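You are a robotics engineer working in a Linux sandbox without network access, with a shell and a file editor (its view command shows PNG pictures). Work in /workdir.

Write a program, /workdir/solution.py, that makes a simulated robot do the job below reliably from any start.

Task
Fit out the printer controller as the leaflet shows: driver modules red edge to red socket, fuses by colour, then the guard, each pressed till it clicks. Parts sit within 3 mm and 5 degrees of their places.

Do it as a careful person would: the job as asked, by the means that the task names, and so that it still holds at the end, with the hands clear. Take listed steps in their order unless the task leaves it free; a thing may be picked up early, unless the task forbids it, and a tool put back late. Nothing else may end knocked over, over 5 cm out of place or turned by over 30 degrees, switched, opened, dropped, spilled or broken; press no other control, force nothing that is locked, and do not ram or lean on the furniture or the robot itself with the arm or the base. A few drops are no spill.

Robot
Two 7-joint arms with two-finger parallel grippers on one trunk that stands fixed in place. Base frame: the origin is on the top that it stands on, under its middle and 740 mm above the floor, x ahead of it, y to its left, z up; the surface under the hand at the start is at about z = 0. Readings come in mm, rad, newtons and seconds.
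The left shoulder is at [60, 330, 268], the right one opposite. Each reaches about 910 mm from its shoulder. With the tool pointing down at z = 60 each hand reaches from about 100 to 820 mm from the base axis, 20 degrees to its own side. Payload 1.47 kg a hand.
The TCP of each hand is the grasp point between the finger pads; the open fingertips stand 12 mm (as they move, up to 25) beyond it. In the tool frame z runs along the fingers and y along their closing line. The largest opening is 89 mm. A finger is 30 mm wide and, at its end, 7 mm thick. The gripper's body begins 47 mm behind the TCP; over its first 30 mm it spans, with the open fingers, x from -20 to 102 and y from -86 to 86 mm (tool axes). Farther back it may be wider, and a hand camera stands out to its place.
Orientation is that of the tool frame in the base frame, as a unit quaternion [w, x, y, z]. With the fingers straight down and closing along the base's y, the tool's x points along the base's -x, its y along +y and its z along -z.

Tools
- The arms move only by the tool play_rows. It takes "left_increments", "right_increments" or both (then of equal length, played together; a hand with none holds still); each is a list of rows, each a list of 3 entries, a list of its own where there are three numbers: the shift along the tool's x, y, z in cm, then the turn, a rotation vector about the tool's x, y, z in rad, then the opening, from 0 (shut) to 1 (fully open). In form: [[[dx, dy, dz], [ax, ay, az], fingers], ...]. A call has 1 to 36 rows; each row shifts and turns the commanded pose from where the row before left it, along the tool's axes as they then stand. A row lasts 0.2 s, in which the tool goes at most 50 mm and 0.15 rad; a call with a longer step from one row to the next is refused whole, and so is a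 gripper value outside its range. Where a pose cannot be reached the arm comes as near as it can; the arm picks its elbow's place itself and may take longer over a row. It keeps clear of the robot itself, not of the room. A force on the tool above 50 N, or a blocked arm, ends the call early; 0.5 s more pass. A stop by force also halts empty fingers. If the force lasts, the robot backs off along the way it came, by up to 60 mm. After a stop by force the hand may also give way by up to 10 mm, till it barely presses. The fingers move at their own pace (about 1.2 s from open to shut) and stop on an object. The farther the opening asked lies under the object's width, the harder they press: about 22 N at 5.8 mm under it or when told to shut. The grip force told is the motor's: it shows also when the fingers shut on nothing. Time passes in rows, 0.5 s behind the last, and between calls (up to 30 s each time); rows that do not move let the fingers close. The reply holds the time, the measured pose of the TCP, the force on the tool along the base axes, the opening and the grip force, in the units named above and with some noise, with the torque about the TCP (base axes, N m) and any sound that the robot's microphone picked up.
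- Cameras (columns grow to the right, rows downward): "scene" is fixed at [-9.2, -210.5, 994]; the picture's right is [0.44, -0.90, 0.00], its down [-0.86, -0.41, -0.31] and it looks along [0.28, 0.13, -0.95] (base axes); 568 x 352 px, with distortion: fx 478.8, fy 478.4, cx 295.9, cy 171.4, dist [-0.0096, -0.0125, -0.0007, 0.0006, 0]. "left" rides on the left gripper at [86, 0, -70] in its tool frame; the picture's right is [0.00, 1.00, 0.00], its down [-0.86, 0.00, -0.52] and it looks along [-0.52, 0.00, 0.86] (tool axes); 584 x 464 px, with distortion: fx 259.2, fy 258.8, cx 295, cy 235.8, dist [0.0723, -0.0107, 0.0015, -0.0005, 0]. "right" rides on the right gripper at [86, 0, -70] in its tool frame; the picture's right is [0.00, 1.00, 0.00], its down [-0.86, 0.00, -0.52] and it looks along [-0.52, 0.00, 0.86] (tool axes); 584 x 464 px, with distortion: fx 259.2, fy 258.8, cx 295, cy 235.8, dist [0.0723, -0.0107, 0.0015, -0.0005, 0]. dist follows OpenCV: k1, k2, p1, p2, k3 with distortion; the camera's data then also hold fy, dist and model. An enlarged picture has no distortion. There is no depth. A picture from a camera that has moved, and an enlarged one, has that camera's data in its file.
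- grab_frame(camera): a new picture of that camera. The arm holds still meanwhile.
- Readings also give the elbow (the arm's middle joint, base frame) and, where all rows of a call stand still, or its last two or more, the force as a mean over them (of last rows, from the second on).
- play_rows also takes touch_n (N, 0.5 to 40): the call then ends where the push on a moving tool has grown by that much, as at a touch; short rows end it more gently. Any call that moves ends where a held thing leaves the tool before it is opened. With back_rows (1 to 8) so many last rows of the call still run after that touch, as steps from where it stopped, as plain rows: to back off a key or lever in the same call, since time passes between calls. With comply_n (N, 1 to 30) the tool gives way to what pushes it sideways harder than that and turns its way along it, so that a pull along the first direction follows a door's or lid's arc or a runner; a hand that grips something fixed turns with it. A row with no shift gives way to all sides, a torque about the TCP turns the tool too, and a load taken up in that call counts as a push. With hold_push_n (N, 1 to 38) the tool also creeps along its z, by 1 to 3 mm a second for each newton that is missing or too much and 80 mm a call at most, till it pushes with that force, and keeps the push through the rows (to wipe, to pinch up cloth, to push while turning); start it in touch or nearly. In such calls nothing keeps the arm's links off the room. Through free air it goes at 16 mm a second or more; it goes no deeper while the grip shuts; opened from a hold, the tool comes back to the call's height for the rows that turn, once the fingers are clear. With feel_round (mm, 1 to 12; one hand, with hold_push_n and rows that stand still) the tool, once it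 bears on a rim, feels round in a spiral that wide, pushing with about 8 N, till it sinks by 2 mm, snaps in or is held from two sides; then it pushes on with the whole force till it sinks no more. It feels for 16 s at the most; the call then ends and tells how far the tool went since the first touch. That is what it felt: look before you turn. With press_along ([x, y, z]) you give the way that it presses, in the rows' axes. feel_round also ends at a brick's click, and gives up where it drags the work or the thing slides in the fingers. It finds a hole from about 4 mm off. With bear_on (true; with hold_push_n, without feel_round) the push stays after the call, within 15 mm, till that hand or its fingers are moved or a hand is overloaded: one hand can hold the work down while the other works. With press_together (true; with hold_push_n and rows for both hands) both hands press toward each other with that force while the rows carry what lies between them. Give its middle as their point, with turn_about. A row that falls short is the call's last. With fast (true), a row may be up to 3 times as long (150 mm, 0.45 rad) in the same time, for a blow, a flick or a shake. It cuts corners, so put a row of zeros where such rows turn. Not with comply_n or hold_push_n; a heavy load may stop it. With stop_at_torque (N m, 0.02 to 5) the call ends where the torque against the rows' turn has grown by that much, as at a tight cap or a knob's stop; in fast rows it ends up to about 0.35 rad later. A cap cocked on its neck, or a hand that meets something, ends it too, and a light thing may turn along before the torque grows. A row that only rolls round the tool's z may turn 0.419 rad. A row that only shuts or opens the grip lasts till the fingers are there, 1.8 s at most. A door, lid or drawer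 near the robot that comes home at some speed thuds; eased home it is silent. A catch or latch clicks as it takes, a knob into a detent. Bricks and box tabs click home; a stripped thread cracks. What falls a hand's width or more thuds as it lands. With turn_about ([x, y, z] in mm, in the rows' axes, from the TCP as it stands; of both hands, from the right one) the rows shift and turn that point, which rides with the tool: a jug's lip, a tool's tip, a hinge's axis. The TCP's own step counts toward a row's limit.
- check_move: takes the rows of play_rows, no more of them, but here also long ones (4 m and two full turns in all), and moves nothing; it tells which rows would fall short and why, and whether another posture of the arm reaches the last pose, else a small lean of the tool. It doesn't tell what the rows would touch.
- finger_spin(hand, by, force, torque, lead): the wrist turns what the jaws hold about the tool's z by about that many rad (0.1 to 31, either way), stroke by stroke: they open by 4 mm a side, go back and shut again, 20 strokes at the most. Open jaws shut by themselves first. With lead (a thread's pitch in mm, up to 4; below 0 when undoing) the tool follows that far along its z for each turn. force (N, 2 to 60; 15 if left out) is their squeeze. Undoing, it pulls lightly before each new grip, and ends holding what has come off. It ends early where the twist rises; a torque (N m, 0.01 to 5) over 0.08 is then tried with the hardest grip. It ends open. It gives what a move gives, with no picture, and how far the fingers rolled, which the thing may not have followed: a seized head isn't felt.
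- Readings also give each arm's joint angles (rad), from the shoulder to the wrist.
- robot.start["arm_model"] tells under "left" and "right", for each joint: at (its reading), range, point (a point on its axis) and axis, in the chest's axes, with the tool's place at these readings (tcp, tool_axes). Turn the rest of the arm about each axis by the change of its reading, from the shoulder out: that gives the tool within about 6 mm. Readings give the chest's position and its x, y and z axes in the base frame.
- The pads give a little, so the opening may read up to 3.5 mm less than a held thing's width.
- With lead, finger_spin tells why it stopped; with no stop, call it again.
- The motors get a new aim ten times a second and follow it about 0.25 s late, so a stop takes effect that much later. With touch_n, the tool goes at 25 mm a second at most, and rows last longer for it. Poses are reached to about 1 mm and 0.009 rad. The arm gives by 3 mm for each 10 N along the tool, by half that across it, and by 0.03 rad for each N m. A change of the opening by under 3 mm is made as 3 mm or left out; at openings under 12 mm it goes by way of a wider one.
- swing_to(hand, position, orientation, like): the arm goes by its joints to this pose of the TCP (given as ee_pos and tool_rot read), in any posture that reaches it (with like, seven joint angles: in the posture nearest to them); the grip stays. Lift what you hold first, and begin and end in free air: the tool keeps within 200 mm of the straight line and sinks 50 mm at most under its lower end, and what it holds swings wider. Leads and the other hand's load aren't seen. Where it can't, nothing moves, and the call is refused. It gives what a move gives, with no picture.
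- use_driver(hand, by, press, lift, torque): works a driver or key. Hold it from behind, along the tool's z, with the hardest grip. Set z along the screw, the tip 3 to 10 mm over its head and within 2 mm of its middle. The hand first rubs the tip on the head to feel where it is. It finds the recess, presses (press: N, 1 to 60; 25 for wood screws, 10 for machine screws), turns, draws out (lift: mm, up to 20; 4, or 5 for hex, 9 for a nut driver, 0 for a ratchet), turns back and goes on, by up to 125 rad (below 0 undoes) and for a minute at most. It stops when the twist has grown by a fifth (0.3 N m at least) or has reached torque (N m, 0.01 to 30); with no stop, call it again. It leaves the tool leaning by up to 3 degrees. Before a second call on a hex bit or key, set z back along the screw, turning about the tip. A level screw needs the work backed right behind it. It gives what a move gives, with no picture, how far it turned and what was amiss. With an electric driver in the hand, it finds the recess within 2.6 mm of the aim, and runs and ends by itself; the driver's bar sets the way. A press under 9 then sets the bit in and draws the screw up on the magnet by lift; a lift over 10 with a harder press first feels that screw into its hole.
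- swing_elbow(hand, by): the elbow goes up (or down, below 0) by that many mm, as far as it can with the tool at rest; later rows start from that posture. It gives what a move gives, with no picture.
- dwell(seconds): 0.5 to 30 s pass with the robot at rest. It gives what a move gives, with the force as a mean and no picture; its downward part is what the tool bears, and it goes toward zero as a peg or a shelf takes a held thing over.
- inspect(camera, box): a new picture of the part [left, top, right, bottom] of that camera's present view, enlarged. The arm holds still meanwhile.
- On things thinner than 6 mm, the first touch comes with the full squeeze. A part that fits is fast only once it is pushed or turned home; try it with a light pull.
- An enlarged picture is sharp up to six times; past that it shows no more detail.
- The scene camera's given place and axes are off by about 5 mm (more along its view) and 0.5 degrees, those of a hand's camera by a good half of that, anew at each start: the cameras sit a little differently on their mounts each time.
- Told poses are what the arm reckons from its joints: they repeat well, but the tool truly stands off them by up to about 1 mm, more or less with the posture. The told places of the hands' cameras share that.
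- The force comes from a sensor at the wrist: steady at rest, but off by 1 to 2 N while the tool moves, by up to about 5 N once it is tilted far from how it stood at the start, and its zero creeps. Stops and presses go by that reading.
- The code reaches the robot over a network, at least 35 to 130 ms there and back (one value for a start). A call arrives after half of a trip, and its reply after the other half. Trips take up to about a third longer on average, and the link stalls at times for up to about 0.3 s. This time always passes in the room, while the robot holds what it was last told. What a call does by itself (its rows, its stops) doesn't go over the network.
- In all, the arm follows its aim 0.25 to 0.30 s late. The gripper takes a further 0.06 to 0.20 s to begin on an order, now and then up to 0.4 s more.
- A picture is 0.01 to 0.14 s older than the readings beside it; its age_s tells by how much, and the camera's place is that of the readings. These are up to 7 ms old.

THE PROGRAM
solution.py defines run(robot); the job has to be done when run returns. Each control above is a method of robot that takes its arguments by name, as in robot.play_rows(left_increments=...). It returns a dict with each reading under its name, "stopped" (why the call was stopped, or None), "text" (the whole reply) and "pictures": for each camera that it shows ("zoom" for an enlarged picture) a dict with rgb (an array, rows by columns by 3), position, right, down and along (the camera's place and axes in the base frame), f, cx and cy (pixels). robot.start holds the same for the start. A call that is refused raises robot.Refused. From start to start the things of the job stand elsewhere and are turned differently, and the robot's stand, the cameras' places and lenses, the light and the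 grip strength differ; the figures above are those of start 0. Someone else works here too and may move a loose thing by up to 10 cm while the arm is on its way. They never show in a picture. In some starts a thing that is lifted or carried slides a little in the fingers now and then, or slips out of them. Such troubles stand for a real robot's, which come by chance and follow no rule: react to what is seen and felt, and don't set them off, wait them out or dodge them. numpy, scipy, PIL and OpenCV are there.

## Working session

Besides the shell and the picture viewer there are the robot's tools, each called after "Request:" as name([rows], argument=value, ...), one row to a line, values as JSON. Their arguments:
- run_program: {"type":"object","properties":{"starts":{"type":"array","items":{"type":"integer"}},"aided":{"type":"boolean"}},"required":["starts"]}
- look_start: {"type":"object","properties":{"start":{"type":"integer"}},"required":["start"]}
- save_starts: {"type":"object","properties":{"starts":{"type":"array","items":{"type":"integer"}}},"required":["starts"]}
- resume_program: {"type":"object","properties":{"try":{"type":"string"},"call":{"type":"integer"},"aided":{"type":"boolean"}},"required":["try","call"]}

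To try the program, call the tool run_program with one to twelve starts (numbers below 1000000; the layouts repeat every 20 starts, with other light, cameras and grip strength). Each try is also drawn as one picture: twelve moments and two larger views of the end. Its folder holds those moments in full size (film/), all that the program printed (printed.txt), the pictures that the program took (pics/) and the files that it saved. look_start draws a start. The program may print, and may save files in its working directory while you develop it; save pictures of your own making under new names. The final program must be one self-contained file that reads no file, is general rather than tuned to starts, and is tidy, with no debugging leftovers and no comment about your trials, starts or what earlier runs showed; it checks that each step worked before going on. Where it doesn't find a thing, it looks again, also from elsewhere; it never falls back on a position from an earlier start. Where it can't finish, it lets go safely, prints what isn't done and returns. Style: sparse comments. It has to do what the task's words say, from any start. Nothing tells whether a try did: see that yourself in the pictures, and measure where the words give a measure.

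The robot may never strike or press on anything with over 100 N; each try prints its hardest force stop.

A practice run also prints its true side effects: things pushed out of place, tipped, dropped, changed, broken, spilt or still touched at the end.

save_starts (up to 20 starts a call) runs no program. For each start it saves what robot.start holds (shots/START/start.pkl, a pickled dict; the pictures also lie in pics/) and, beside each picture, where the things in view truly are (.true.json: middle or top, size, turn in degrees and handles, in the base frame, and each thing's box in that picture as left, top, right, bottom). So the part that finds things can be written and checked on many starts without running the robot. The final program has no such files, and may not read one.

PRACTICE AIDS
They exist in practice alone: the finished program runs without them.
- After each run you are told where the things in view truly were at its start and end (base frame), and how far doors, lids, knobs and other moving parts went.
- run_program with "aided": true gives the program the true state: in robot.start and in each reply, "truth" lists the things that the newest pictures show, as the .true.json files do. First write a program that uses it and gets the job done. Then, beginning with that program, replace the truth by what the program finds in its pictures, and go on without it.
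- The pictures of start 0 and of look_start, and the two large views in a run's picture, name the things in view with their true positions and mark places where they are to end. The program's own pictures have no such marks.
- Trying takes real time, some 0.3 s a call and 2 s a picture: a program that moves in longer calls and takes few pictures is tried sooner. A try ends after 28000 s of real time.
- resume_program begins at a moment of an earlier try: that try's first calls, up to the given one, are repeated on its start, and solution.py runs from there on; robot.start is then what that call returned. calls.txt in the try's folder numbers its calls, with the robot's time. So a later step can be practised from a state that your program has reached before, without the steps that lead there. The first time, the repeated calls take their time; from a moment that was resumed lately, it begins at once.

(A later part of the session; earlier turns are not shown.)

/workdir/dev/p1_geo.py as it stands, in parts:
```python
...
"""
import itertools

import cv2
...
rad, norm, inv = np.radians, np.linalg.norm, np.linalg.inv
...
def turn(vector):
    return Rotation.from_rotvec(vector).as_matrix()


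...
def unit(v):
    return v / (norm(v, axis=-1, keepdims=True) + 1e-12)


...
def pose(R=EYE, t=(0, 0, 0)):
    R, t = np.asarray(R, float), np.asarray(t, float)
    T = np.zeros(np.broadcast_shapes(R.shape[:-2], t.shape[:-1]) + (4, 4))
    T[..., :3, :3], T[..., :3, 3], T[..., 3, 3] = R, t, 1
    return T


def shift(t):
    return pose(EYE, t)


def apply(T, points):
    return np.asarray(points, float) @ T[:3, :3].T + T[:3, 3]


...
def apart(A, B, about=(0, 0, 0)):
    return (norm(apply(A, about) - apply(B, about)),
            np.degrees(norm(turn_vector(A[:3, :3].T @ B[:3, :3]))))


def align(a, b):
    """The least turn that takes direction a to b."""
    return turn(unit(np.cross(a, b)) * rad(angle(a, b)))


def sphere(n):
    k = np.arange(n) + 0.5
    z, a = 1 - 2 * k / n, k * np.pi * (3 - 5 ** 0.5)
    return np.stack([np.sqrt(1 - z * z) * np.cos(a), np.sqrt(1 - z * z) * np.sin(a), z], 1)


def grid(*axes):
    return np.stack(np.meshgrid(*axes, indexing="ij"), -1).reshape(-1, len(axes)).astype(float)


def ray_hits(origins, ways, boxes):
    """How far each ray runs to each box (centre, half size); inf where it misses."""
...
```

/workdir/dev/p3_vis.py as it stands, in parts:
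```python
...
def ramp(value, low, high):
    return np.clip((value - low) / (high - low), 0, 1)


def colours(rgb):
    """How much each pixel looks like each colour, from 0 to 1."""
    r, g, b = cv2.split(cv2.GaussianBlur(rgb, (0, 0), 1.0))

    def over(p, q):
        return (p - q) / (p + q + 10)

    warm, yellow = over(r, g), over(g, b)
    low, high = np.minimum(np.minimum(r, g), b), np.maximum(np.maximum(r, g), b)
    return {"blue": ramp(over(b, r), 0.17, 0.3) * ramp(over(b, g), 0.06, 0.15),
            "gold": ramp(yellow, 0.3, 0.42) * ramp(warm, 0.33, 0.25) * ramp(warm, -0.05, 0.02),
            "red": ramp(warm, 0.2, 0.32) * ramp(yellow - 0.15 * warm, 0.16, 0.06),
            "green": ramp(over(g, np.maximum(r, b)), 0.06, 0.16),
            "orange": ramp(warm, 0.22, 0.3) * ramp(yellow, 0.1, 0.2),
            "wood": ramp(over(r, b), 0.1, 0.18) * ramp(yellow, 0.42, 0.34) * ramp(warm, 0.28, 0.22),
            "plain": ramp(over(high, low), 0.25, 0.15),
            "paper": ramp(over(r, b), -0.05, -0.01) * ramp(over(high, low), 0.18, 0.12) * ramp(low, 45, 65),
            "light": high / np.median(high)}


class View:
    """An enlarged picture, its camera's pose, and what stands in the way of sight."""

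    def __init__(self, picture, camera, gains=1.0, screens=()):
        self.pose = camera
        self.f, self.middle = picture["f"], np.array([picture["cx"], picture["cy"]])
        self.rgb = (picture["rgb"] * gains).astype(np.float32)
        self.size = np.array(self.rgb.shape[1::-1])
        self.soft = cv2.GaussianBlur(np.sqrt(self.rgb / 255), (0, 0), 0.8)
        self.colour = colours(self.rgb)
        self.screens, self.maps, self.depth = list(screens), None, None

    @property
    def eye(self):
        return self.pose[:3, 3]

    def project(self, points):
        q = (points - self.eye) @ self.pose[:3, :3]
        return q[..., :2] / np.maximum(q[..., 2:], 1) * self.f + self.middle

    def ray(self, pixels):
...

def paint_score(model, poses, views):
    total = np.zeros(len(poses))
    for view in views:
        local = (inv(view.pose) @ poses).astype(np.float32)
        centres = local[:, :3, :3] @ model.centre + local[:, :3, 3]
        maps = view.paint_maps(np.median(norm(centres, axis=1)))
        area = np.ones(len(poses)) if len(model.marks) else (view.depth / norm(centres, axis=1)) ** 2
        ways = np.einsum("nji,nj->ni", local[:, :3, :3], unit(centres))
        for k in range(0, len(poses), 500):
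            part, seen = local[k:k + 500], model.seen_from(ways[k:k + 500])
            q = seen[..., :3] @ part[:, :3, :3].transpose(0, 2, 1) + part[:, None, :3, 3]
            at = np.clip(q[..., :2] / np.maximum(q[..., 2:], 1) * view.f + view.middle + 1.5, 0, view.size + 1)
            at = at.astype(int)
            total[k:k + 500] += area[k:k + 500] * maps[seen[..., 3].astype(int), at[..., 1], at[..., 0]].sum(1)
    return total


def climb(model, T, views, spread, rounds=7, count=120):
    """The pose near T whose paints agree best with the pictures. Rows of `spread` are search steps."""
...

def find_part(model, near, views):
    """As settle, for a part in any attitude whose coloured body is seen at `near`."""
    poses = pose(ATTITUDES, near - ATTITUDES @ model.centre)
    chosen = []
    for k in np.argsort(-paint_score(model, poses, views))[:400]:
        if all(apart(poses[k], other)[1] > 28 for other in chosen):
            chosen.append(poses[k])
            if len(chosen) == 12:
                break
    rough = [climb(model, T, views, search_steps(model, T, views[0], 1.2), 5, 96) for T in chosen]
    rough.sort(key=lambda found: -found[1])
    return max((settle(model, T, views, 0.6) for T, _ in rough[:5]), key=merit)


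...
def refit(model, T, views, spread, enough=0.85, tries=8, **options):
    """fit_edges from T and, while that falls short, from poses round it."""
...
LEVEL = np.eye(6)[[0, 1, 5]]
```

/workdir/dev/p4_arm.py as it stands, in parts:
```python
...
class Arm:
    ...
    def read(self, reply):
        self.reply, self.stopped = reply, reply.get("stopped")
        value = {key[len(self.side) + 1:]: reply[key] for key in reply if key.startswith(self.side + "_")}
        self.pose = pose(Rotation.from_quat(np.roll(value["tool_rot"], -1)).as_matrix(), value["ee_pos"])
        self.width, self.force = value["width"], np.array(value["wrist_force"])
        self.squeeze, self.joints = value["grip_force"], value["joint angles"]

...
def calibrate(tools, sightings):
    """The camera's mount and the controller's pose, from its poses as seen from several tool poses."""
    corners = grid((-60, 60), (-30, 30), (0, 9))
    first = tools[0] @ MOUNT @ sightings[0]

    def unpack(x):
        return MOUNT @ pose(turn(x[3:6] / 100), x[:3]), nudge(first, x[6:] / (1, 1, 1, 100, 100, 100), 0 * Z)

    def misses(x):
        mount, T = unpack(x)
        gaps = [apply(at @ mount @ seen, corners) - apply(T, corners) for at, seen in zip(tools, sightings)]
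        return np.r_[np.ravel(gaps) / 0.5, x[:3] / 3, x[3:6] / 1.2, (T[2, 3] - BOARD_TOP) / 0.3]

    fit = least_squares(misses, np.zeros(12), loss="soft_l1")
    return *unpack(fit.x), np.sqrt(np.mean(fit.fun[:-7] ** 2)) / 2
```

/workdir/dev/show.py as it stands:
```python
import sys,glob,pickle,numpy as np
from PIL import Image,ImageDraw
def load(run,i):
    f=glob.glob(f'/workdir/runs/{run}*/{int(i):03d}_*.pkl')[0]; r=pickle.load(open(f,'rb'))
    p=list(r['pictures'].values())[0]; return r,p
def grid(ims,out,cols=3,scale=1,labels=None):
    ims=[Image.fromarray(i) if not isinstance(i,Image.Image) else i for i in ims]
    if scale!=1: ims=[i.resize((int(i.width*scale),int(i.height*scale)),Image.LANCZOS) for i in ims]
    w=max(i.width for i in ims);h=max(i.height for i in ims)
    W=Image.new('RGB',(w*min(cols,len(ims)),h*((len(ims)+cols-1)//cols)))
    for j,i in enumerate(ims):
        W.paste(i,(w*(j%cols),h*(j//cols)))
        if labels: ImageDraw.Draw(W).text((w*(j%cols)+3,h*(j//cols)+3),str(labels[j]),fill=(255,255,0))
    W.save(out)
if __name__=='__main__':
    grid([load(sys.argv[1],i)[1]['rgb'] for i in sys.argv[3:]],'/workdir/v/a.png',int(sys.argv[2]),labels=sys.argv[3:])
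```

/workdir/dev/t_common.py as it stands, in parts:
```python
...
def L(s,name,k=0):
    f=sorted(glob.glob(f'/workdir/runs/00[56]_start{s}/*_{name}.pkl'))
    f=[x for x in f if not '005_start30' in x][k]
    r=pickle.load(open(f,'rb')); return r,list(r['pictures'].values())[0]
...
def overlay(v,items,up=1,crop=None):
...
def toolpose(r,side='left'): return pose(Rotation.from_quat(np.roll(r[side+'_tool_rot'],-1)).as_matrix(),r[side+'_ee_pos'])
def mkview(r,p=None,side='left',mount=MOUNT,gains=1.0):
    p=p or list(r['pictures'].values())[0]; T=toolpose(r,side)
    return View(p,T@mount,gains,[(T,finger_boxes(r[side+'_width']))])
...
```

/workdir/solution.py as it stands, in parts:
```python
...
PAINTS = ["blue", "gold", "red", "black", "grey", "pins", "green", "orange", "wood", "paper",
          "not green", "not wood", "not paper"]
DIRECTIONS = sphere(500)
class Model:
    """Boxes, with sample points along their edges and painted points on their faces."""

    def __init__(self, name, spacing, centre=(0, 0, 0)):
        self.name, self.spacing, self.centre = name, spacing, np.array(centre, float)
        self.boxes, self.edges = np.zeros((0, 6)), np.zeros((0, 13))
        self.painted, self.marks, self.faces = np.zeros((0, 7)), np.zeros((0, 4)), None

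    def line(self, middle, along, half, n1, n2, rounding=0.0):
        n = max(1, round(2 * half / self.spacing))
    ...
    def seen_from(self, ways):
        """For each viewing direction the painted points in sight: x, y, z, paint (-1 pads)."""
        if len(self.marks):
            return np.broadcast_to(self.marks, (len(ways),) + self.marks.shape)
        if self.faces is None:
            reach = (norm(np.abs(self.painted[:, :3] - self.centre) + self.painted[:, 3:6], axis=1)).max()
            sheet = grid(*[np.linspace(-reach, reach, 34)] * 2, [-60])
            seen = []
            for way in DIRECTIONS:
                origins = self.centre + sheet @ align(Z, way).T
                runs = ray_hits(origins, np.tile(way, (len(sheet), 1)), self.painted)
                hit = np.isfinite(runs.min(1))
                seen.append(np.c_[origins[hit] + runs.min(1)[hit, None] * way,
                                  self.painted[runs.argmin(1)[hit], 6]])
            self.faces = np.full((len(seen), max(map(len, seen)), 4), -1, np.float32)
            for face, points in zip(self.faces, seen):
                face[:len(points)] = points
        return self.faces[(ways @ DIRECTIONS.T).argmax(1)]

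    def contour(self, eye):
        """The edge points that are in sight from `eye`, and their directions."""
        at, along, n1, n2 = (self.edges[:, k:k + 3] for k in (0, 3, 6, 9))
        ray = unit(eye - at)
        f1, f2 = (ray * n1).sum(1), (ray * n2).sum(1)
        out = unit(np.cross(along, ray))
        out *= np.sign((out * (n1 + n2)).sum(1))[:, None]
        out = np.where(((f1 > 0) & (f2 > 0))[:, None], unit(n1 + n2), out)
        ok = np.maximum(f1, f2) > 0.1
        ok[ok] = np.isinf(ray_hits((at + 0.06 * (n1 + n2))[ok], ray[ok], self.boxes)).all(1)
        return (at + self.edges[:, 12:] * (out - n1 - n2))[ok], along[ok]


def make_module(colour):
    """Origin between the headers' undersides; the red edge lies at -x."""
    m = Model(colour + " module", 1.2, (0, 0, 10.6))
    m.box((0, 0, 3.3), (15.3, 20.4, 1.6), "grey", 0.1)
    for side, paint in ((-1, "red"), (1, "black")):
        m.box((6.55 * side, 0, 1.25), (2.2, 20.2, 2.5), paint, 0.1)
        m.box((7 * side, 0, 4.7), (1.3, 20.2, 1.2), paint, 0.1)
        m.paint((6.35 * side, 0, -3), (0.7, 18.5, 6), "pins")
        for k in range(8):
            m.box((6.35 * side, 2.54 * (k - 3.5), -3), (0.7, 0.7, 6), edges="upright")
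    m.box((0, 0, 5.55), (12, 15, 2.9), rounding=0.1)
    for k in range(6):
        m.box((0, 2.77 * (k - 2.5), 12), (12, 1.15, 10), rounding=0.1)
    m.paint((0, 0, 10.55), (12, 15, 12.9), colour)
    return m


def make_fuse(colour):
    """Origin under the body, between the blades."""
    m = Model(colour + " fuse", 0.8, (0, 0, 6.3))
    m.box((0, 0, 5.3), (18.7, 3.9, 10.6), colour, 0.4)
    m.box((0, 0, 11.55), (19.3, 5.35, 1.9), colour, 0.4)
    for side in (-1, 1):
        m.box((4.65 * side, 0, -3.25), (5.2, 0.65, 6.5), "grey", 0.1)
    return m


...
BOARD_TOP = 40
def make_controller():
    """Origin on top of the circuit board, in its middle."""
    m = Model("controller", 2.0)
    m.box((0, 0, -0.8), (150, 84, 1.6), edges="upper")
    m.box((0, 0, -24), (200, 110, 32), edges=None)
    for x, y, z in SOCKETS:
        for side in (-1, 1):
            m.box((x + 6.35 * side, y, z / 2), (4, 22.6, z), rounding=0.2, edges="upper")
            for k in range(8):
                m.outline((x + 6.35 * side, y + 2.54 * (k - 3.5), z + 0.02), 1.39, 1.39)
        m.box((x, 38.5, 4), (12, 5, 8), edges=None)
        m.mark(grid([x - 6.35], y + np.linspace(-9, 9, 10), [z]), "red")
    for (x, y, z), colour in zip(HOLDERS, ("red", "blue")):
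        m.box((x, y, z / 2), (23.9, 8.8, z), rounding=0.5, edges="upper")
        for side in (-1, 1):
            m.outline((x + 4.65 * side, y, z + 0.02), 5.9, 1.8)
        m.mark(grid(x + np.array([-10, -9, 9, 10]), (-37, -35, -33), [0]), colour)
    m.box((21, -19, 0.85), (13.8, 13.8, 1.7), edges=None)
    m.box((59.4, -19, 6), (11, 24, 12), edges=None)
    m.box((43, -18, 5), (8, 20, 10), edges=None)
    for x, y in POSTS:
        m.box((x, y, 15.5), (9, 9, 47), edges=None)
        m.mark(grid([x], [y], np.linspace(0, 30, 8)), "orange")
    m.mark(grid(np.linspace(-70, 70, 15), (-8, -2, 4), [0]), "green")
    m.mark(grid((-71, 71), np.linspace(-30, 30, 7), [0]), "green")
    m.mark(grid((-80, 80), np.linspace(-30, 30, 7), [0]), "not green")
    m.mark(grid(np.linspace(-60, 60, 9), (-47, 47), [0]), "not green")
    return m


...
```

View /workdir/v/b.png

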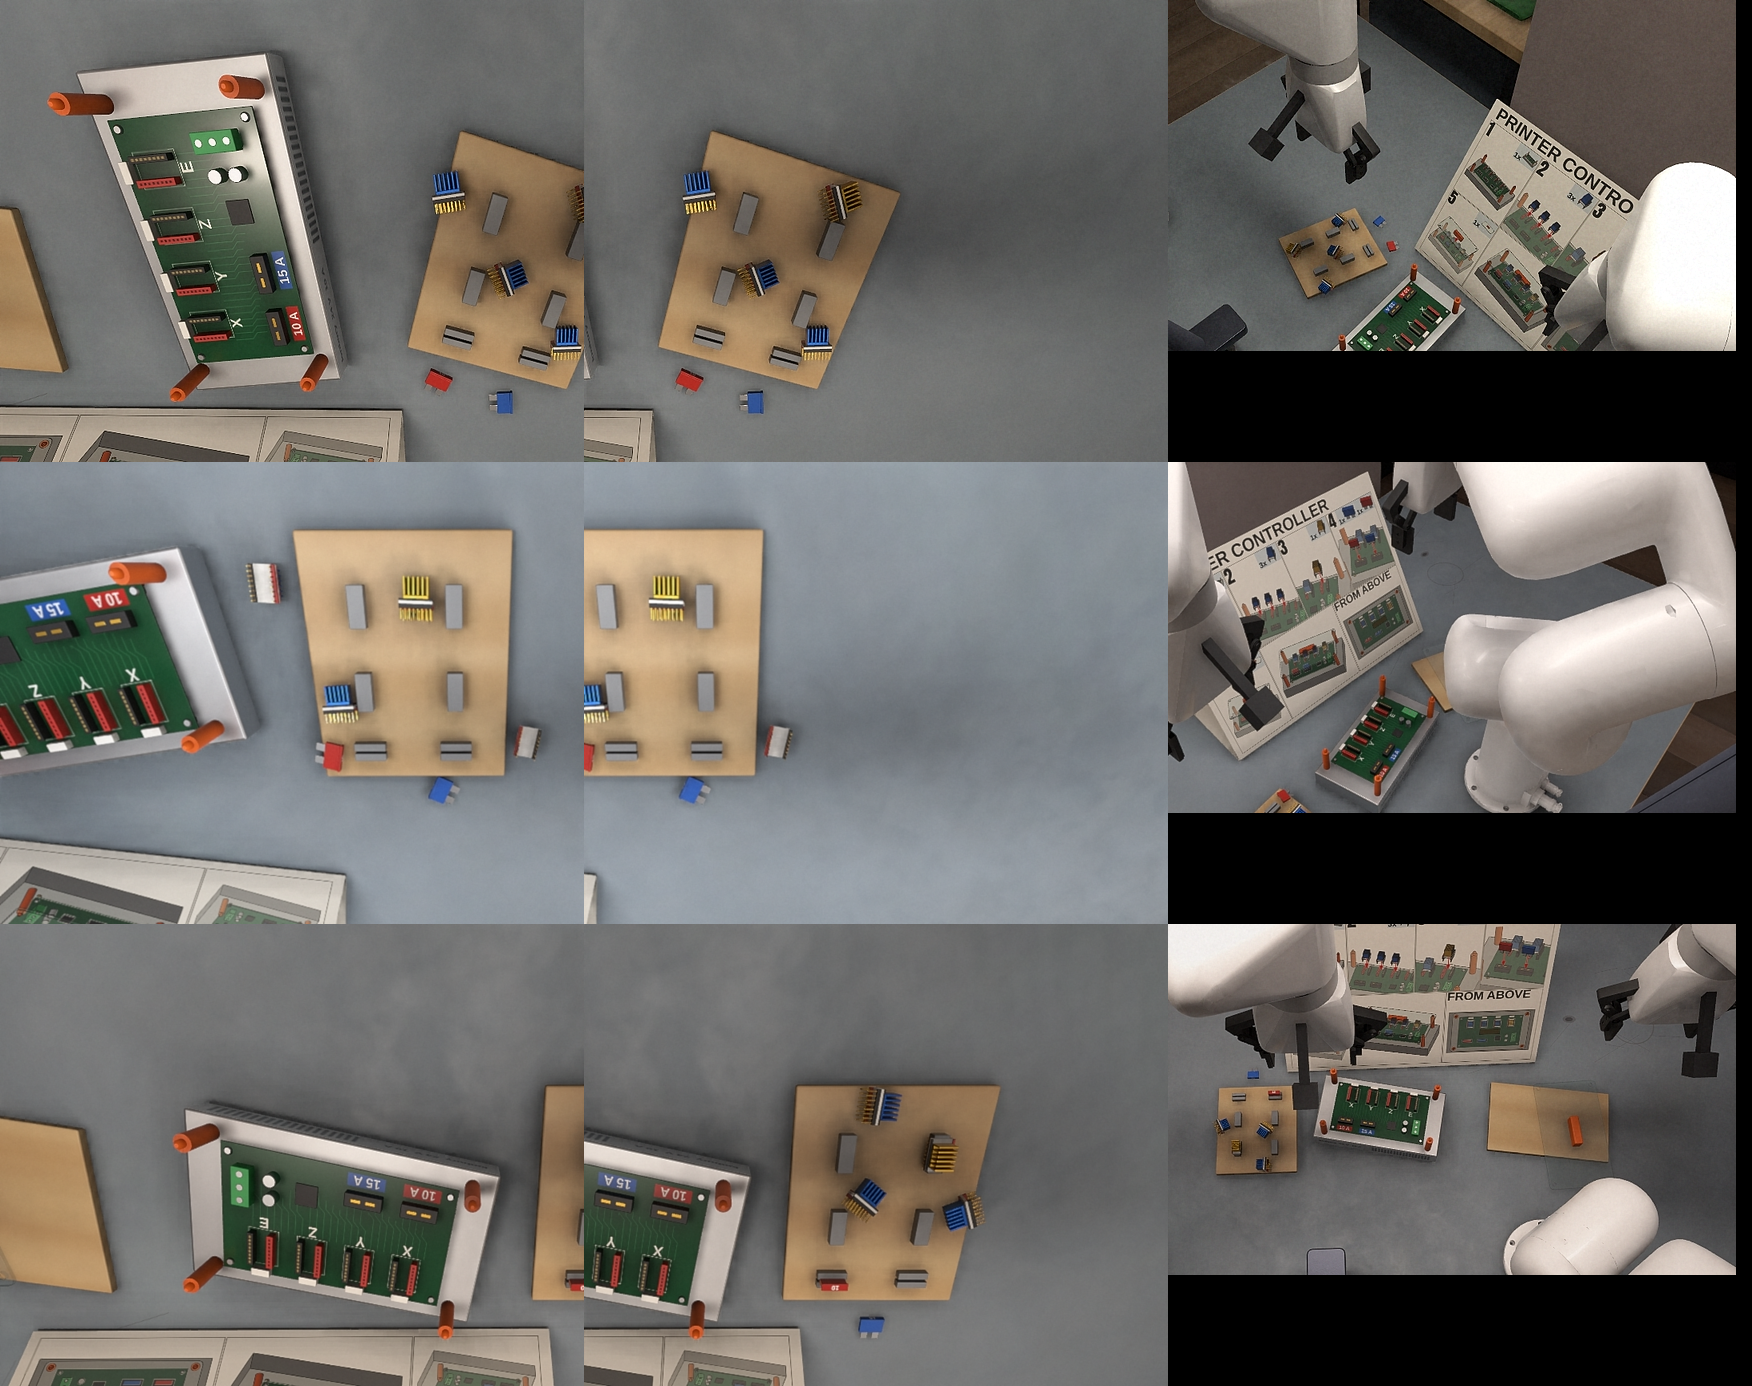

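```bash
cd /workdir/dev; cat >> p1_geo.py <<'E'
def clearance(poses, boxes, obstacles, cap=3.0):
    """How far the boxes, at each of the poses, stay from each obstacle (pose, boxes), up to cap."""
    least = np.full((len(poses), len(obstacles)), cap)
    for column, (T, fixed) in enumerate(obstacles):
        for first in range(0, len(poses), 1500):
            local = inv(T) @ poses[first:first + 1500]
            own = local[:, :3, :3].transpose(0, 2, 1)
            between = (boxes[:, :3] @ own + local[:, None, :3, 3])[:, :, None] - fixed[:, :3]
            gap = (np.abs(between) - (boxes[:, 3:] @ np.abs(own))[:, :, None] - fixed[:, 3:]).max(-1)
            n, k, m = np.nonzero(gap < cap)
            crossed = unit(np.cross(own[n][:, :, None], EYE) + 1e-6).reshape(-1, 9, 3)
            axes = np.concatenate([own[n], crossed], 1)
            more = (np.abs(axes @ between[n, k, m, :, None]) - np.abs(axes) @ fixed[m, 3:, None]
                    - np.abs(axes @ local[n, :3, :3]) @ boxes[k, 3:, None])
            np.minimum.at(least[:, column], first + n, np.maximum(gap[n, k, m], more.max((1, 2))))
    return least


def corners(boxes):
    return boxes[:, None, :3] + boxes[:, None, 3:] * grid(*[(-1, 1)] * 3)


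def grown(boxes, by):
    return boxes + np.repeat([0, by], 3)


def lowest(T, boxes):
    return apply(T, corners(boxes))[..., 2].min()


def raised(T, by):
    return shift(Z * by) @ T


E
cat > p2_models.py <<'E'
# ---------------------------------------------------------------- models

PAINTS = ["blue", "gold", "red", "black", "grey", "pins", "green", "orange", "wood", "paper",
          "not green", "not wood", "not paper"]
DIRECTIONS = sphere(500)


class Model:
    """Boxes, with sample points along their edges and painted points on their faces."""

    def __init__(self, name, spacing, centre=(0, 0, 0)):
        self.name, self.colour, self.spacing = name, name.split()[0], spacing
        self.centre = np.array(centre, float)
        self.boxes, self.edges = np.zeros((0, 6)), np.zeros((0, 13))
        self.painted, self.marks, self.faces = np.zeros((0, 7)), np.zeros((0, 4)), None
        self.holds, self.rests, self.prongs = [], [], 0

    @property
    def solid(self):
        return self.painted[:, :6] if len(self.painted) else self.boxes

    def line(self, middle, along, half, n1=Z, n2=Z, rounding=0.0):
        n = max(1, round(2 * half / self.spacing))
        half = max(half - 0.3 - rounding, 0.01)
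        rows = [[*(middle + along * half * ((2 * k + 1) / n - 1)), *along, *n1, *n2, rounding]
                for k in range(n)]
        self.edges = np.vstack([self.edges, rows])

    def box(self, centre, size, paint=None, rounding=0.0, edges="all"):
        centre, half = np.array(centre, float), np.array(size) / 2
        self.boxes = np.vstack([self.boxes, [*centre, *half]])
        if paint:
            self.paint(centre, size, paint)
        for a, i, j in itertools.product(range(3), (-1, 1), (-1, 1)):
            n1, n2 = EYE[a - 1] * i, EYE[a - 2] * j
            if edges == "all" or edges == "upper" and min(n1[2], n2[2]) >= 0 or edges == "upright" and a == 2:
                self.line(centre + (n1 + n2) * half, EYE[a], half[a], n1, n2, rounding)

    def paint(self, centre, size, paint):
        self.painted = np.vstack([self.painted, [*centre, *np.array(size) / 2, PAINTS.index(paint)]])

    def outline(self, centre, width, length, corner=0):
        for side in (-1, 1):
            self.line(np.array(centre) + Y * side * length / 2, X, width / 2 - corner)
            self.line(np.array(centre) + X * side * width / 2, Y, length / 2 - corner)

    def mark(self, points, paint):
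        self.marks = np.vstack([self.marks, np.c_[points, np.full(len(points), PAINTS.index(paint))]])

    def hold(self, axis, centre, size, keep_off=None):
        """A box that the pads may pinch along an axis, and a wider one that they must then miss."""
        self.holds.append((axis, np.array(centre, float), np.array(size, float), keep_off))

    def seen_from(self, ways):
        """For each viewing direction the painted points in sight: x, y, z, paint (-1 pads)."""
        if len(self.marks):
            return np.broadcast_to(self.marks.astype(np.float32), (len(ways),) + self.marks.shape)
        if self.faces is None:
            reach = norm(corners(self.solid) - self.centre, axis=2).max()
            sheet = grid(*[np.linspace(-reach, reach, 34)] * 2, [-60])
            seen = []
            for way in DIRECTIONS:
                origins = self.centre + sheet @ align(Z, way).T
                runs = ray_hits(origins, np.tile(way, (len(sheet), 1)), self.painted)
                hit = np.isfinite(runs.min(1))
                seen.append(np.c_[origins[hit] + runs.min(1)[hit, None] * way,
                                  self.painted[runs.argmin(1)[hit], 6]])
            self.faces = np.full((len(seen), max(map(len, seen)), 4), -1, np.float32)
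            for face, points in zip(self.faces, seen):
                face[:len(points)] = points
        return self.faces[(ways @ DIRECTIONS.T).argmax(1)]

    def contour(self, eye):
        """The edge points that are in sight from `eye`, and their directions."""
        at, along, n1, n2 = (self.edges[:, k:k + 3] for k in (0, 3, 6, 9))
        ray = unit(eye - at)
        f1, f2 = (ray * n1).sum(1), (ray * n2).sum(1)
        out = unit(np.cross(along, ray))
        out *= np.sign((out * (n1 + n2)).sum(1))[:, None]
        out = np.where(((f1 > 0) & (f2 > 0))[:, None], unit(n1 + n2), out)
        ok = np.maximum(f1, f2) > 0.1
        ok[ok] = np.isinf(ray_hits((at + 0.06 * (n1 + n2))[ok], ray[ok], self.boxes)).all(1)
        return (at + self.edges[:, 12:] * (out - n1 - n2))[ok], along[ok]


class Thing:
    def __init__(self, model, T):
        self.model, self.pose = model, T

    @property
    def centre(self):
        return apply(self.pose, self.model.centre)

    @property
    def shape(self):
        return self.pose, self.model.solid


def make_module(colour):
    """Origin between the headers' undersides; the red edge lies at -x."""
    m = Model(colour + " module", 1.2, (0, 0, 10.6))
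    m.box((0, 0, 3.3), (15.3, 20.4, 1.6), "grey", 0.1)
    for side, paint in ((-1, "red"), (1, "black")):
        m.box((6.55 * side, 0, 1.25), (2.2, 20.2, 2.5), paint, 0.1)
        m.box((7 * side, 0, 4.7), (1.3, 20.2, 1.2), paint, 0.1)
        m.paint((6.35 * side, 0, -3), (0.7, 18.5, 6), "pins")
        for k in range(8):
            m.box((6.35 * side, 2.54 * (k - 3.5), -3), (0.7, 0.7, 6), edges="upright")
    m.box((0, 0, 5.55), (12, 15, 2.9), rounding=0.1)
    for k in range(6):
        m.box((0, 2.77 * (k - 2.5), 12), (12, 1.15, 10), rounding=0.1)
    m.paint((0, 0, 10.55), (12, 15, 12.9), colour)
    for axis in (0, 1):
        m.hold(axis, (0, 0, 10.55), (12, 15, 12.9), np.array([[0, 0, -0.35, 7.65, 10.2, 5.65]]))
        m.hold(axis, (0, 0, 2.5), (15.3, 20.4, 4))
    m.rests = [[turn(rad(way)) for way in ways] for ways in (
        [0 * X], [97 * Y, -97 * Y, 102 * X, -102 * X], [180 * X])]
    m.prongs = 6
    return m


def make_fuse(colour):
    """Origin under the body, between the blades."""
    m = Model(colour + " fuse", 0.8, (0, 0, 6.3))
    m.box((0, 0, 5.3), (18.7, 3.9, 10.6), colour, 0.4)
    m.box((0, 0, 11.55), (19.3, 5.35, 1.9), colour, 0.4)
    for side in (-1, 1):
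        m.box((4.65 * side, 0, -3.25), (5.2, 0.65, 6.5), "grey", 0.1)
    m.hold(0, (0, 0, 6.3), (19.2, 4.2, 12.5))
    m.hold(1, (0, 0, 6.3), (19, 5.2, 12.5))
    m.hold(2, (0, 0, 3), (14.5, 0.65, 19))
    m.rests = [[], [turn(rad(86) * X), turn(rad(-86) * X)]]
    m.prongs = 6.5
    return m


SOCKETS = [(x, 22, 8.8) for x in (-48, -16, 16, 48)]
HOLDERS = [(-52, -24, 8.7), (-16, -24, 8.7)]
POSTS = grid((-83, 83), (-44, 44))
STANDS = [(-30, 55, 8.4), (30, 55, 8.4)]
GUARD_SEAT = (0, 0, 30)


def make_controller():
    """Origin on top of the circuit board, in its middle."""
    m = Model("controller", 2.0)
    m.box((0, 0, -0.8), (150, 84, 1.6), edges="upper")
    m.box((0, 0, -24), (200, 110, 32), edges=None)
    for x, y, z in SOCKETS:
        for side in (-1, 1):
            m.box((x + 6.35 * side, y, z / 2), (4, 22.6, z), rounding=0.2, edges="upper")
            for k in range(8):
                m.outline((x + 6.35 * side, y + 2.54 * (k - 3.5), z + 0.02), 1.39, 1.39)
        m.box((x, 38.5, 4), (12, 5, 8), edges=None)
        m.mark(grid([x - 6.35], y + np.linspace(-9, 9, 10), [z]), "red")
    for (x, y, z), colour in zip(HOLDERS, ("red", "blue")):
        m.box((x, y, z / 2), (23.9, 8.8, z), rounding=0.5, edges="upper")
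        m.box((x, -35, -0.05), (24.2, 8.2, 0.2), edges=None)
        for side in (-1, 1):
            m.outline((x + 4.65 * side, y, z + 0.02), 5.9, 1.8)
        m.mark(grid(x + np.array([-10, -9, 9, 10]), (-37, -35, -33), [0]), colour)
    m.box((21, -19, 0.85), (13.8, 13.8, 1.7), edges=None)
    m.box((59.4, -19, 6), (11, 24, 12), edges=None)
    m.box((43, -18, 5), (8, 20, 10), edges=None)
    for x, y in POSTS:
        m.box((x, y, 15.5), (9, 9, 47), edges=None)
        m.mark(grid([x], [y], np.linspace(0, 30, 8)), "orange")
    m.mark(grid(np.linspace(-70, 70, 15), (-8, -2, 4), [0]), "green")
    m.mark(grid((-71, 71), np.linspace(-30, 30, 7), [0]), "green")
    m.mark(grid((-80, 80), np.linspace(-30, 30, 7), [0]), "not green")
    m.mark(grid(np.linspace(-60, 60, 9), (-47, 47), [0]), "not green")
    return m


def make_board():
    """The board that the parts come on. Origin on its top, in the middle."""
    m = Model("board", 2.0)
    m.box((0, 0, -4.5), (130, 150, 9), rounding=0.5, edges="upper")
    for x, y in grid((-30, 30), (-35, 15)):
        m.box((x, y, 5.2), (10.2, 24, 10.4), rounding=0.5, edges="upper")
        m.mark(grid([x], y + np.linspace(-8, 8, 5), [9]), "not wood")
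    for x, y, z in STANDS:
        for side in (-1, 1):
            m.box((x, y + 3.4 * side, z / 2), (22, 5, z), rounding=0.4, edges="upper")
        m.mark(grid(x + np.linspace(-8, 8, 5), (y - 3, y + 3), [7]), "not wood")
    m.mark(grid((-60, -48, -10, 0, 10, 48, 60), np.linspace(-70, 70, 9), [0]), "wood")
    m.mark(grid((-77, -70, 70, 77), np.linspace(-70, 70, 7), [0]), "not wood")
    m.mark(grid(np.linspace(-60, 60, 7), (-87, -80, 80, 87), [0]), "not wood")
    return m


def make_leaflet():
    """Origin in the middle of the lower edge; y runs up the sheet."""
    m = Model("leaflet", 4.0)
    m.outline((0, 148.5, 0.02), 420, 297)
    m.box((0, 148.5, -45), (420, 297, 90), edges=None)
    m.mark(grid(np.linspace(-205, 205, 18), (3, 14, 130, 150, 290), [0]), "paper")
    m.mark(grid((-207, -196, 196, 207), np.linspace(10, 280, 12), [0]), "paper")
    m.mark(grid(np.linspace(-205, 205, 18), (-18, -7), [0]), "not paper")
    m.mark(grid((-228, -217, 217, 228), np.linspace(10, 280, 12), [0]), "not paper")
    return m


def make_guard():
    """Origin in the middle of the clear plate's underside."""
    m = Model("orange guard", 1.5, (0, 0, 13))
    m.box((0, 0, 12), (48, 13, 20), rounding=2, edges="upper")
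    m.edges = m.edges[m.edges[:, 2] > 5]
    m.paint((0, 0, 13), (48, 13, 18), "orange")
    m.outline((0, 0, 4), 182, 104, corner=7)
    for (x, y), a in itertools.product(POSTS, np.arange(16) * np.pi / 8):
        m.line(np.array([x + 3 * np.cos(a), y + 3 * np.sin(a), 4]), turn(Z * a) @ Y, 0.1)
    m.hold(1, (0, 0, 13), (44, 13, 18), PLATE)
    m.rests, m.prongs = [[EYE]], 9
    return m


PLATE = np.array([[0, 0, 2, 91, 52, 2.0]])
TABLE = np.eye(4), np.array([[300, 0, -50, 1500, 1500, 50.0]])
CONTROLLER, BOARD, LEAFLET, GUARD = make_controller(), make_board(), make_leaflet(), make_guard()
LYING = {CONTROLLER: shift(Z * 40), LEAFLET: pose(turn(X * rad(63.2))), BOARD: shift(Z * 8.9)}
BLUE_MODULE, GOLD_MODULE = make_module("blue"), make_module("gold")
RED_FUSE, BLUE_FUSE = make_fuse("red"), make_fuse("blue")
STEPS = list(zip([BLUE_MODULE] * 3 + [GOLD_MODULE, RED_FUSE, BLUE_FUSE, GUARD], SOCKETS + HOLDERS + [GUARD_SEAT]))


E
python3 - <<'E'
s=open('p3_vis.py').read()
a=s.index('def colours'); b=s.index('def paint_score')
s=s[:a]+'''def colours(rgb):
    """How much each pixel looks like each colour, from 0 to 1. The table counts as neutral grey."""
    r, g, b = cv2.split(cv2.GaussianBlur(rgb, (0, 0), 1.0))

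    def over(p, q):
        return (p - q) / (p + q + 10)

    warm, yellow = over(r, g), over(g, b)
    low, high = np.minimum(np.minimum(r, g), b), np.maximum(np.maximum(r, g), b)
    return {"blue": ramp(over(b, r), 0.1, 0.22) * ramp(over(b, g), 0.04, 0.12),
            "gold": ramp(yellow, 0.3, 0.42) * ramp(warm, 0.35, 0.27) * ramp(warm, -0.03, 0.04),
            "red": ramp(warm, 0.18, 0.3) * ramp(yellow - 0.15 * warm, 0.16, 0.06),
            "green": ramp(over(g, np.maximum(r, b)), 0.06, 0.16),
            "orange": ramp(warm, 0.24, 0.32) * ramp(yellow, 0.08, 0.18),
            "wood": ramp(over(r, b), 0.12, 0.2) * ramp(yellow, 0.42, 0.34) * ramp(warm, 0.28, 0.22),
            "plain": ramp(over(high, low), 0.27, 0.17),
            "paper": ramp(over(r, b), 0.025, 0.05) * ramp(over(high, low), 0.18, 0.13) * ramp(low, 45, 65),
            "light": high / np.median(high)}


def balance(view):
    """Gains that make the table, the largest plain surface, neutral."""
    plain = view.rgb[(view.colour["plain"] > 0.9) & (view.colour["light"] > 0.6)]
    tint = np.median(plain / plain.mean(1, keepdims=True), 0)
    return 1 / tint


class View:
    """An enlarged picture, its camera's pose, and the shapes that stand in the way of sight."""

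    def __init__(self, picture, camera, gains, screens):
        self.pose, self.f, self.middle = camera, picture["f"], np.array([picture["cx"], picture["cy"]])
        self.rgb = (picture["rgb"] * gains).astype(np.float32)
        self.size = np.array(self.rgb.shape[1::-1])
        self.soft = cv2.GaussianBlur(np.sqrt(self.rgb / 255), (0, 0), 0.8)
        self.colour = colours(self.rgb)
        self.screens, self.maps, self.depth = list(screens), None, None

    @property
    def eye(self):
        return self.pose[:3, 3]

    def past(self, shapes):
        """The same view with more in the way."""
        view = copy.copy(self)
        view.screens, view.maps = self.screens + list(shapes), None
        return view

    def project(self, points):
        q = (points - self.eye) @ self.pose[:3, :3]
        return q[..., :2] / np.maximum(q[..., 2:], 1) * self.f + self.middle

    def ray(self, pixels):
        flat = (np.asarray(pixels, float) - self.middle) / self.f
        return unit(np.concatenate([flat, np.ones_like(flat[..., :1])], -1) @ self.pose[:3, :3].T)

    def inside(self, pixels, margin=0):
        return ((pixels >= margin) & (pixels <= self.size - 1 - margin)).all(-1)

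    def clear(self, points):
        ways = unit(self.eye - points)
        return first_hit(points, ways, self.screens) > norm(points - self.eye, axis=1)

    def paint_maps(self, depth):
        """Per paint, the evidence of each pixel; none where something nearer than `depth` hides it."""
        if self.maps is None:
            c, scale, self.depth = self.colour, self.f / depth, depth
            dark = ramp(c["light"], 0.75, 0.5)
            maps = {k: 2 * c[k] - 1 for k in ("blue", "gold", "red", "green", "orange", "wood", "paper")}
            maps.update({"not " + k: -c[k] for k in ("green", "wood", "paper")})
            maps["black"] = c["plain"] * (0.3 + 1.2 * dark) - 0.8
            maps["grey"] = c["plain"] * (1.1 - 0.3 * dark) - 0.8
            maps["pins"] = np.minimum(1, 3.5 * cv2.GaussianBlur(c["gold"], (0, 0), 0.8 * scale)) - 0.5
            pixels = grid(np.arange(3, self.size[1], 6), np.arange(3, self.size[0], 6))[:, ::-1]
            free = self.clear(self.eye + self.ray(pixels) * depth).reshape(-1, len(range(3, self.size[0], 6)))
            free = cv2.resize(free.astype(np.float32), tuple(self.size))
            stack = [cv2.GaussianBlur(maps[k], (0, 0), max(0.7, 0.3 * scale)) * free for k in PAINTS]
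            self.maps = np.pad(np.stack(stack), ((0, 1), (1, 1), (1, 1)))
        return self.maps

    def fresh(self, colour, known):
        """The map of a colour without what the known shapes cover."""
        left = self.colour[colour].copy()
        for T, boxes in known:
            for outline in self.project(apply(T, corners(boxes))):
                cv2.fillConvexPoly(left, cv2.convexHull(np.clip(outline, -9000, 9000).astype(np.int32)), 0)
        return left

    def blobs(self, colour, known, ground):
        """Patches of a colour that the known shapes do not explain: their areas and places."""
        mask = cv2.morphologyEx((self.fresh(colour, known) > 0.5).astype(np.uint8), cv2.MORPH_CLOSE, np.ones((3, 3)))
        _, _, stats, middles = cv2.connectedComponentsWithStats(mask)
        rays = self.ray(middles[1:])
        runs = first_hit(np.tile(self.eye, (len(rays), 1)), rays, ground) - 10
        areas = stats[1:, cv2.CC_STAT_AREA] * (runs / self.f) ** 2
        return [(area, self.eye + ray * run) for area, ray, run in zip(areas, rays, runs) if 8 < area < 2500]


def spot(views, colour, near, known):
    """The point round `near` where all the views see most of a colour, and how much."""
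    steps = grid(*[np.arange(-18, 19, 2)] * 3)
    votes = np.exp(-(steps ** 2).sum(1) / 900)
    for view in views:
        blurred = cv2.GaussianBlur(view.fresh(colour, known), (0, 0), 3.5 * view.f / norm(near - view.eye))
        votes = votes * cv2.remap(blurred, view.project(near + steps)[None].astype(np.float32), None, 1)[0]
    return near + steps[votes.argmax()], votes.max() ** (1 / len(views))


'''+s[b:]
s+='''def locate(model, views):
    """Where a big thing lies on the table: its pose and its share of edges."""
    turns = turn(np.outer(rad(np.arange(0, 360, 12)), Z))
    poses = pose(turns[:, None], grid(np.arange(120, 620, 18), np.arange(-480, 360, 18), [0])).reshape(-1, 4, 4)
    poses = poses @ LYING[model]
    spread = LEVEL * (9, 9, 0, 0, 0, 0.09)
    rough = [climb(model, T, views, spread, 8) for T in distinct(poses, paint_score(model, poses, views), 8, 30)]
    rough.sort(key=lambda found: -found[1])
    fits = [(*refit(model, T, views, spread / 6, 0.7, reaches=(5, 3, 2, 1.5, 1), free=LEVEL), score)
            for T, score in rough[:3]]
    return max(fits, key=merit)[:2]


'''
s=s.replace('''    chosen = []
    for k in np.argsort(-paint_score(model, poses, views))[:400]:
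        if all(apart(poses[k], other)[1] > 28 for other in chosen):
            chosen.append(poses[k])
            if len(chosen) == 12:
                break
''','''    chosen = distinct(poses, paint_score(model, poses, views), 12, 28)
''')
s=s.replace('''def find_part(''','''def distinct(poses, scores, count, gap):
    """The best poses that lie more than that many mm or degrees apart."""
    chosen = []
    for k in np.argsort(-scores)[:400]:
        if len(chosen) < count and all(max(apart(poses[k], other)) > gap for other in chosen):
            chosen.append(poses[k])
    return chosen


def find_part(''')
open('p3_vis.py','w').write(s)
s=open('p1_geo.py').read()
s=s.replace("import itertools\n","import copy\nimport itertools\n")
s=s.replace('''def clearance(''','''def first_hit(origins, ways, shapes):
    """How far each ray runs to the nearest of the shapes (pose, boxes)."""
    runs = np.full(len(ways), np.inf)
    for T, boxes in shapes:
        runs = np.minimum(runs, ray_hits(apply(inv(T), origins), ways @ T[:3, :3], boxes).min(1))
    return runs


def clearance(''')
open('p1_geo.py','w').write(s)
s=open('p4_arm.py').read()
s=s.replace("(T[2, 3] - BOARD_TOP)","(T - LYING[CONTROLLER])[2, 3]").replace("corners = grid((-60","points = grid((-60").replace("seen, corners) - apply(T, corners)","seen, points) - apply(T, points)")
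open('p4_arm.py','w').write(s)
E
cat > t_scene.py <<'E'
from t_common import *
out={};ims=[]
def yaw(T): return np.degrees(np.arctan2(T[1,0],T[0,0]))
for s in range(21,40):
    t0=time.time()
    R=[L(s,'sur',k)[0] for k in (0,1)]
    g=balance(mkview(R[1])); V=[mkview(r,gains=g) for r in R]
    tr={t['name']:t for r in R+[L(s,'scene')[0],L(s,'leaf')[0]] for t in r['truth']}
    found={};line=''
    for m,n in ((CONTROLLER,'printer controller'),(LEAFLET,'controller leaflet'),(BOARD,'module board')):
        T,sh=locate(m,[v.past([(t,k.solid) for k,t in found.items()]) for v in V]); found[m]=T
        c=apply(T,[0,96.5/np.cos(rad(63.2)),0]) if m is LEAFLET else T[:3,3]
        line+=f" {m.name} {(c-tr[n]['centre'])[:2].round(0)} {(yaw(T)-tr[n]['yaw']+180)%360-180:.1f} {sh:.2f}"
    tools,seen=[],[]
    for r in (R[0],L(s,'ctl',0)[0],L(s,'ctl',1)[0]):
        v=mkview(r,gains=g); T=climb(CONTROLLER,found[CONTROLLER],[v],np.diag([2,2,0,0,0,.02]))[0]
        T,sh=refit(CONTROLLER,T,[v],np.diag([1,1,.5,0,0,.01]),reaches=(1.5,1,.7,.5,.5),firmness=.3); line+=f' {sh:.2f}'
        if sh>.7: tools.append(toolpose(r)); seen.append(inv(v.pose)@T)
    mount,C,e=calibrate(tools,seen)
    print(s,line,(C[:3,3]-tr['printer controller']['centre']).round(1),f'{e:.2f} {time.time()-t0:.0f}s',flush=True)
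    B=refit(BOARD,found[BOARD],[mkview(r,gains=g,mount=mount) for r in R],LEVEL*(1,1,0,0,0,.01),reaches=(3,2,1.5,1),free=LEVEL)[0]
    out[s]=dict(g=g,mount=mount,C=C,B=B,Lf=found[LEAFLET])
    if s%3==0: ims.append(overlay(V[0],list(found.items())))
pickle.dump(out,open('scene.pkl','wb')); mosaic(ims,'/workdir/v/a.png',3)
E
python3 t_scene.py
```

```text
Traceback (most recent call last):
  File "/workdir/dev/t_scene.py", line 19, in <module>
    mount,C,e=calibrate(tools,seen)
              ~~~~~~~~~^^^^^^^^^^^^
  File "/workdir/dev/p4_arm.py", line 96, in calibrate
    first = tools[0] @ MOUNT @ sightings[0]
            ~~~~~^^^
IndexError: list index out of range
```

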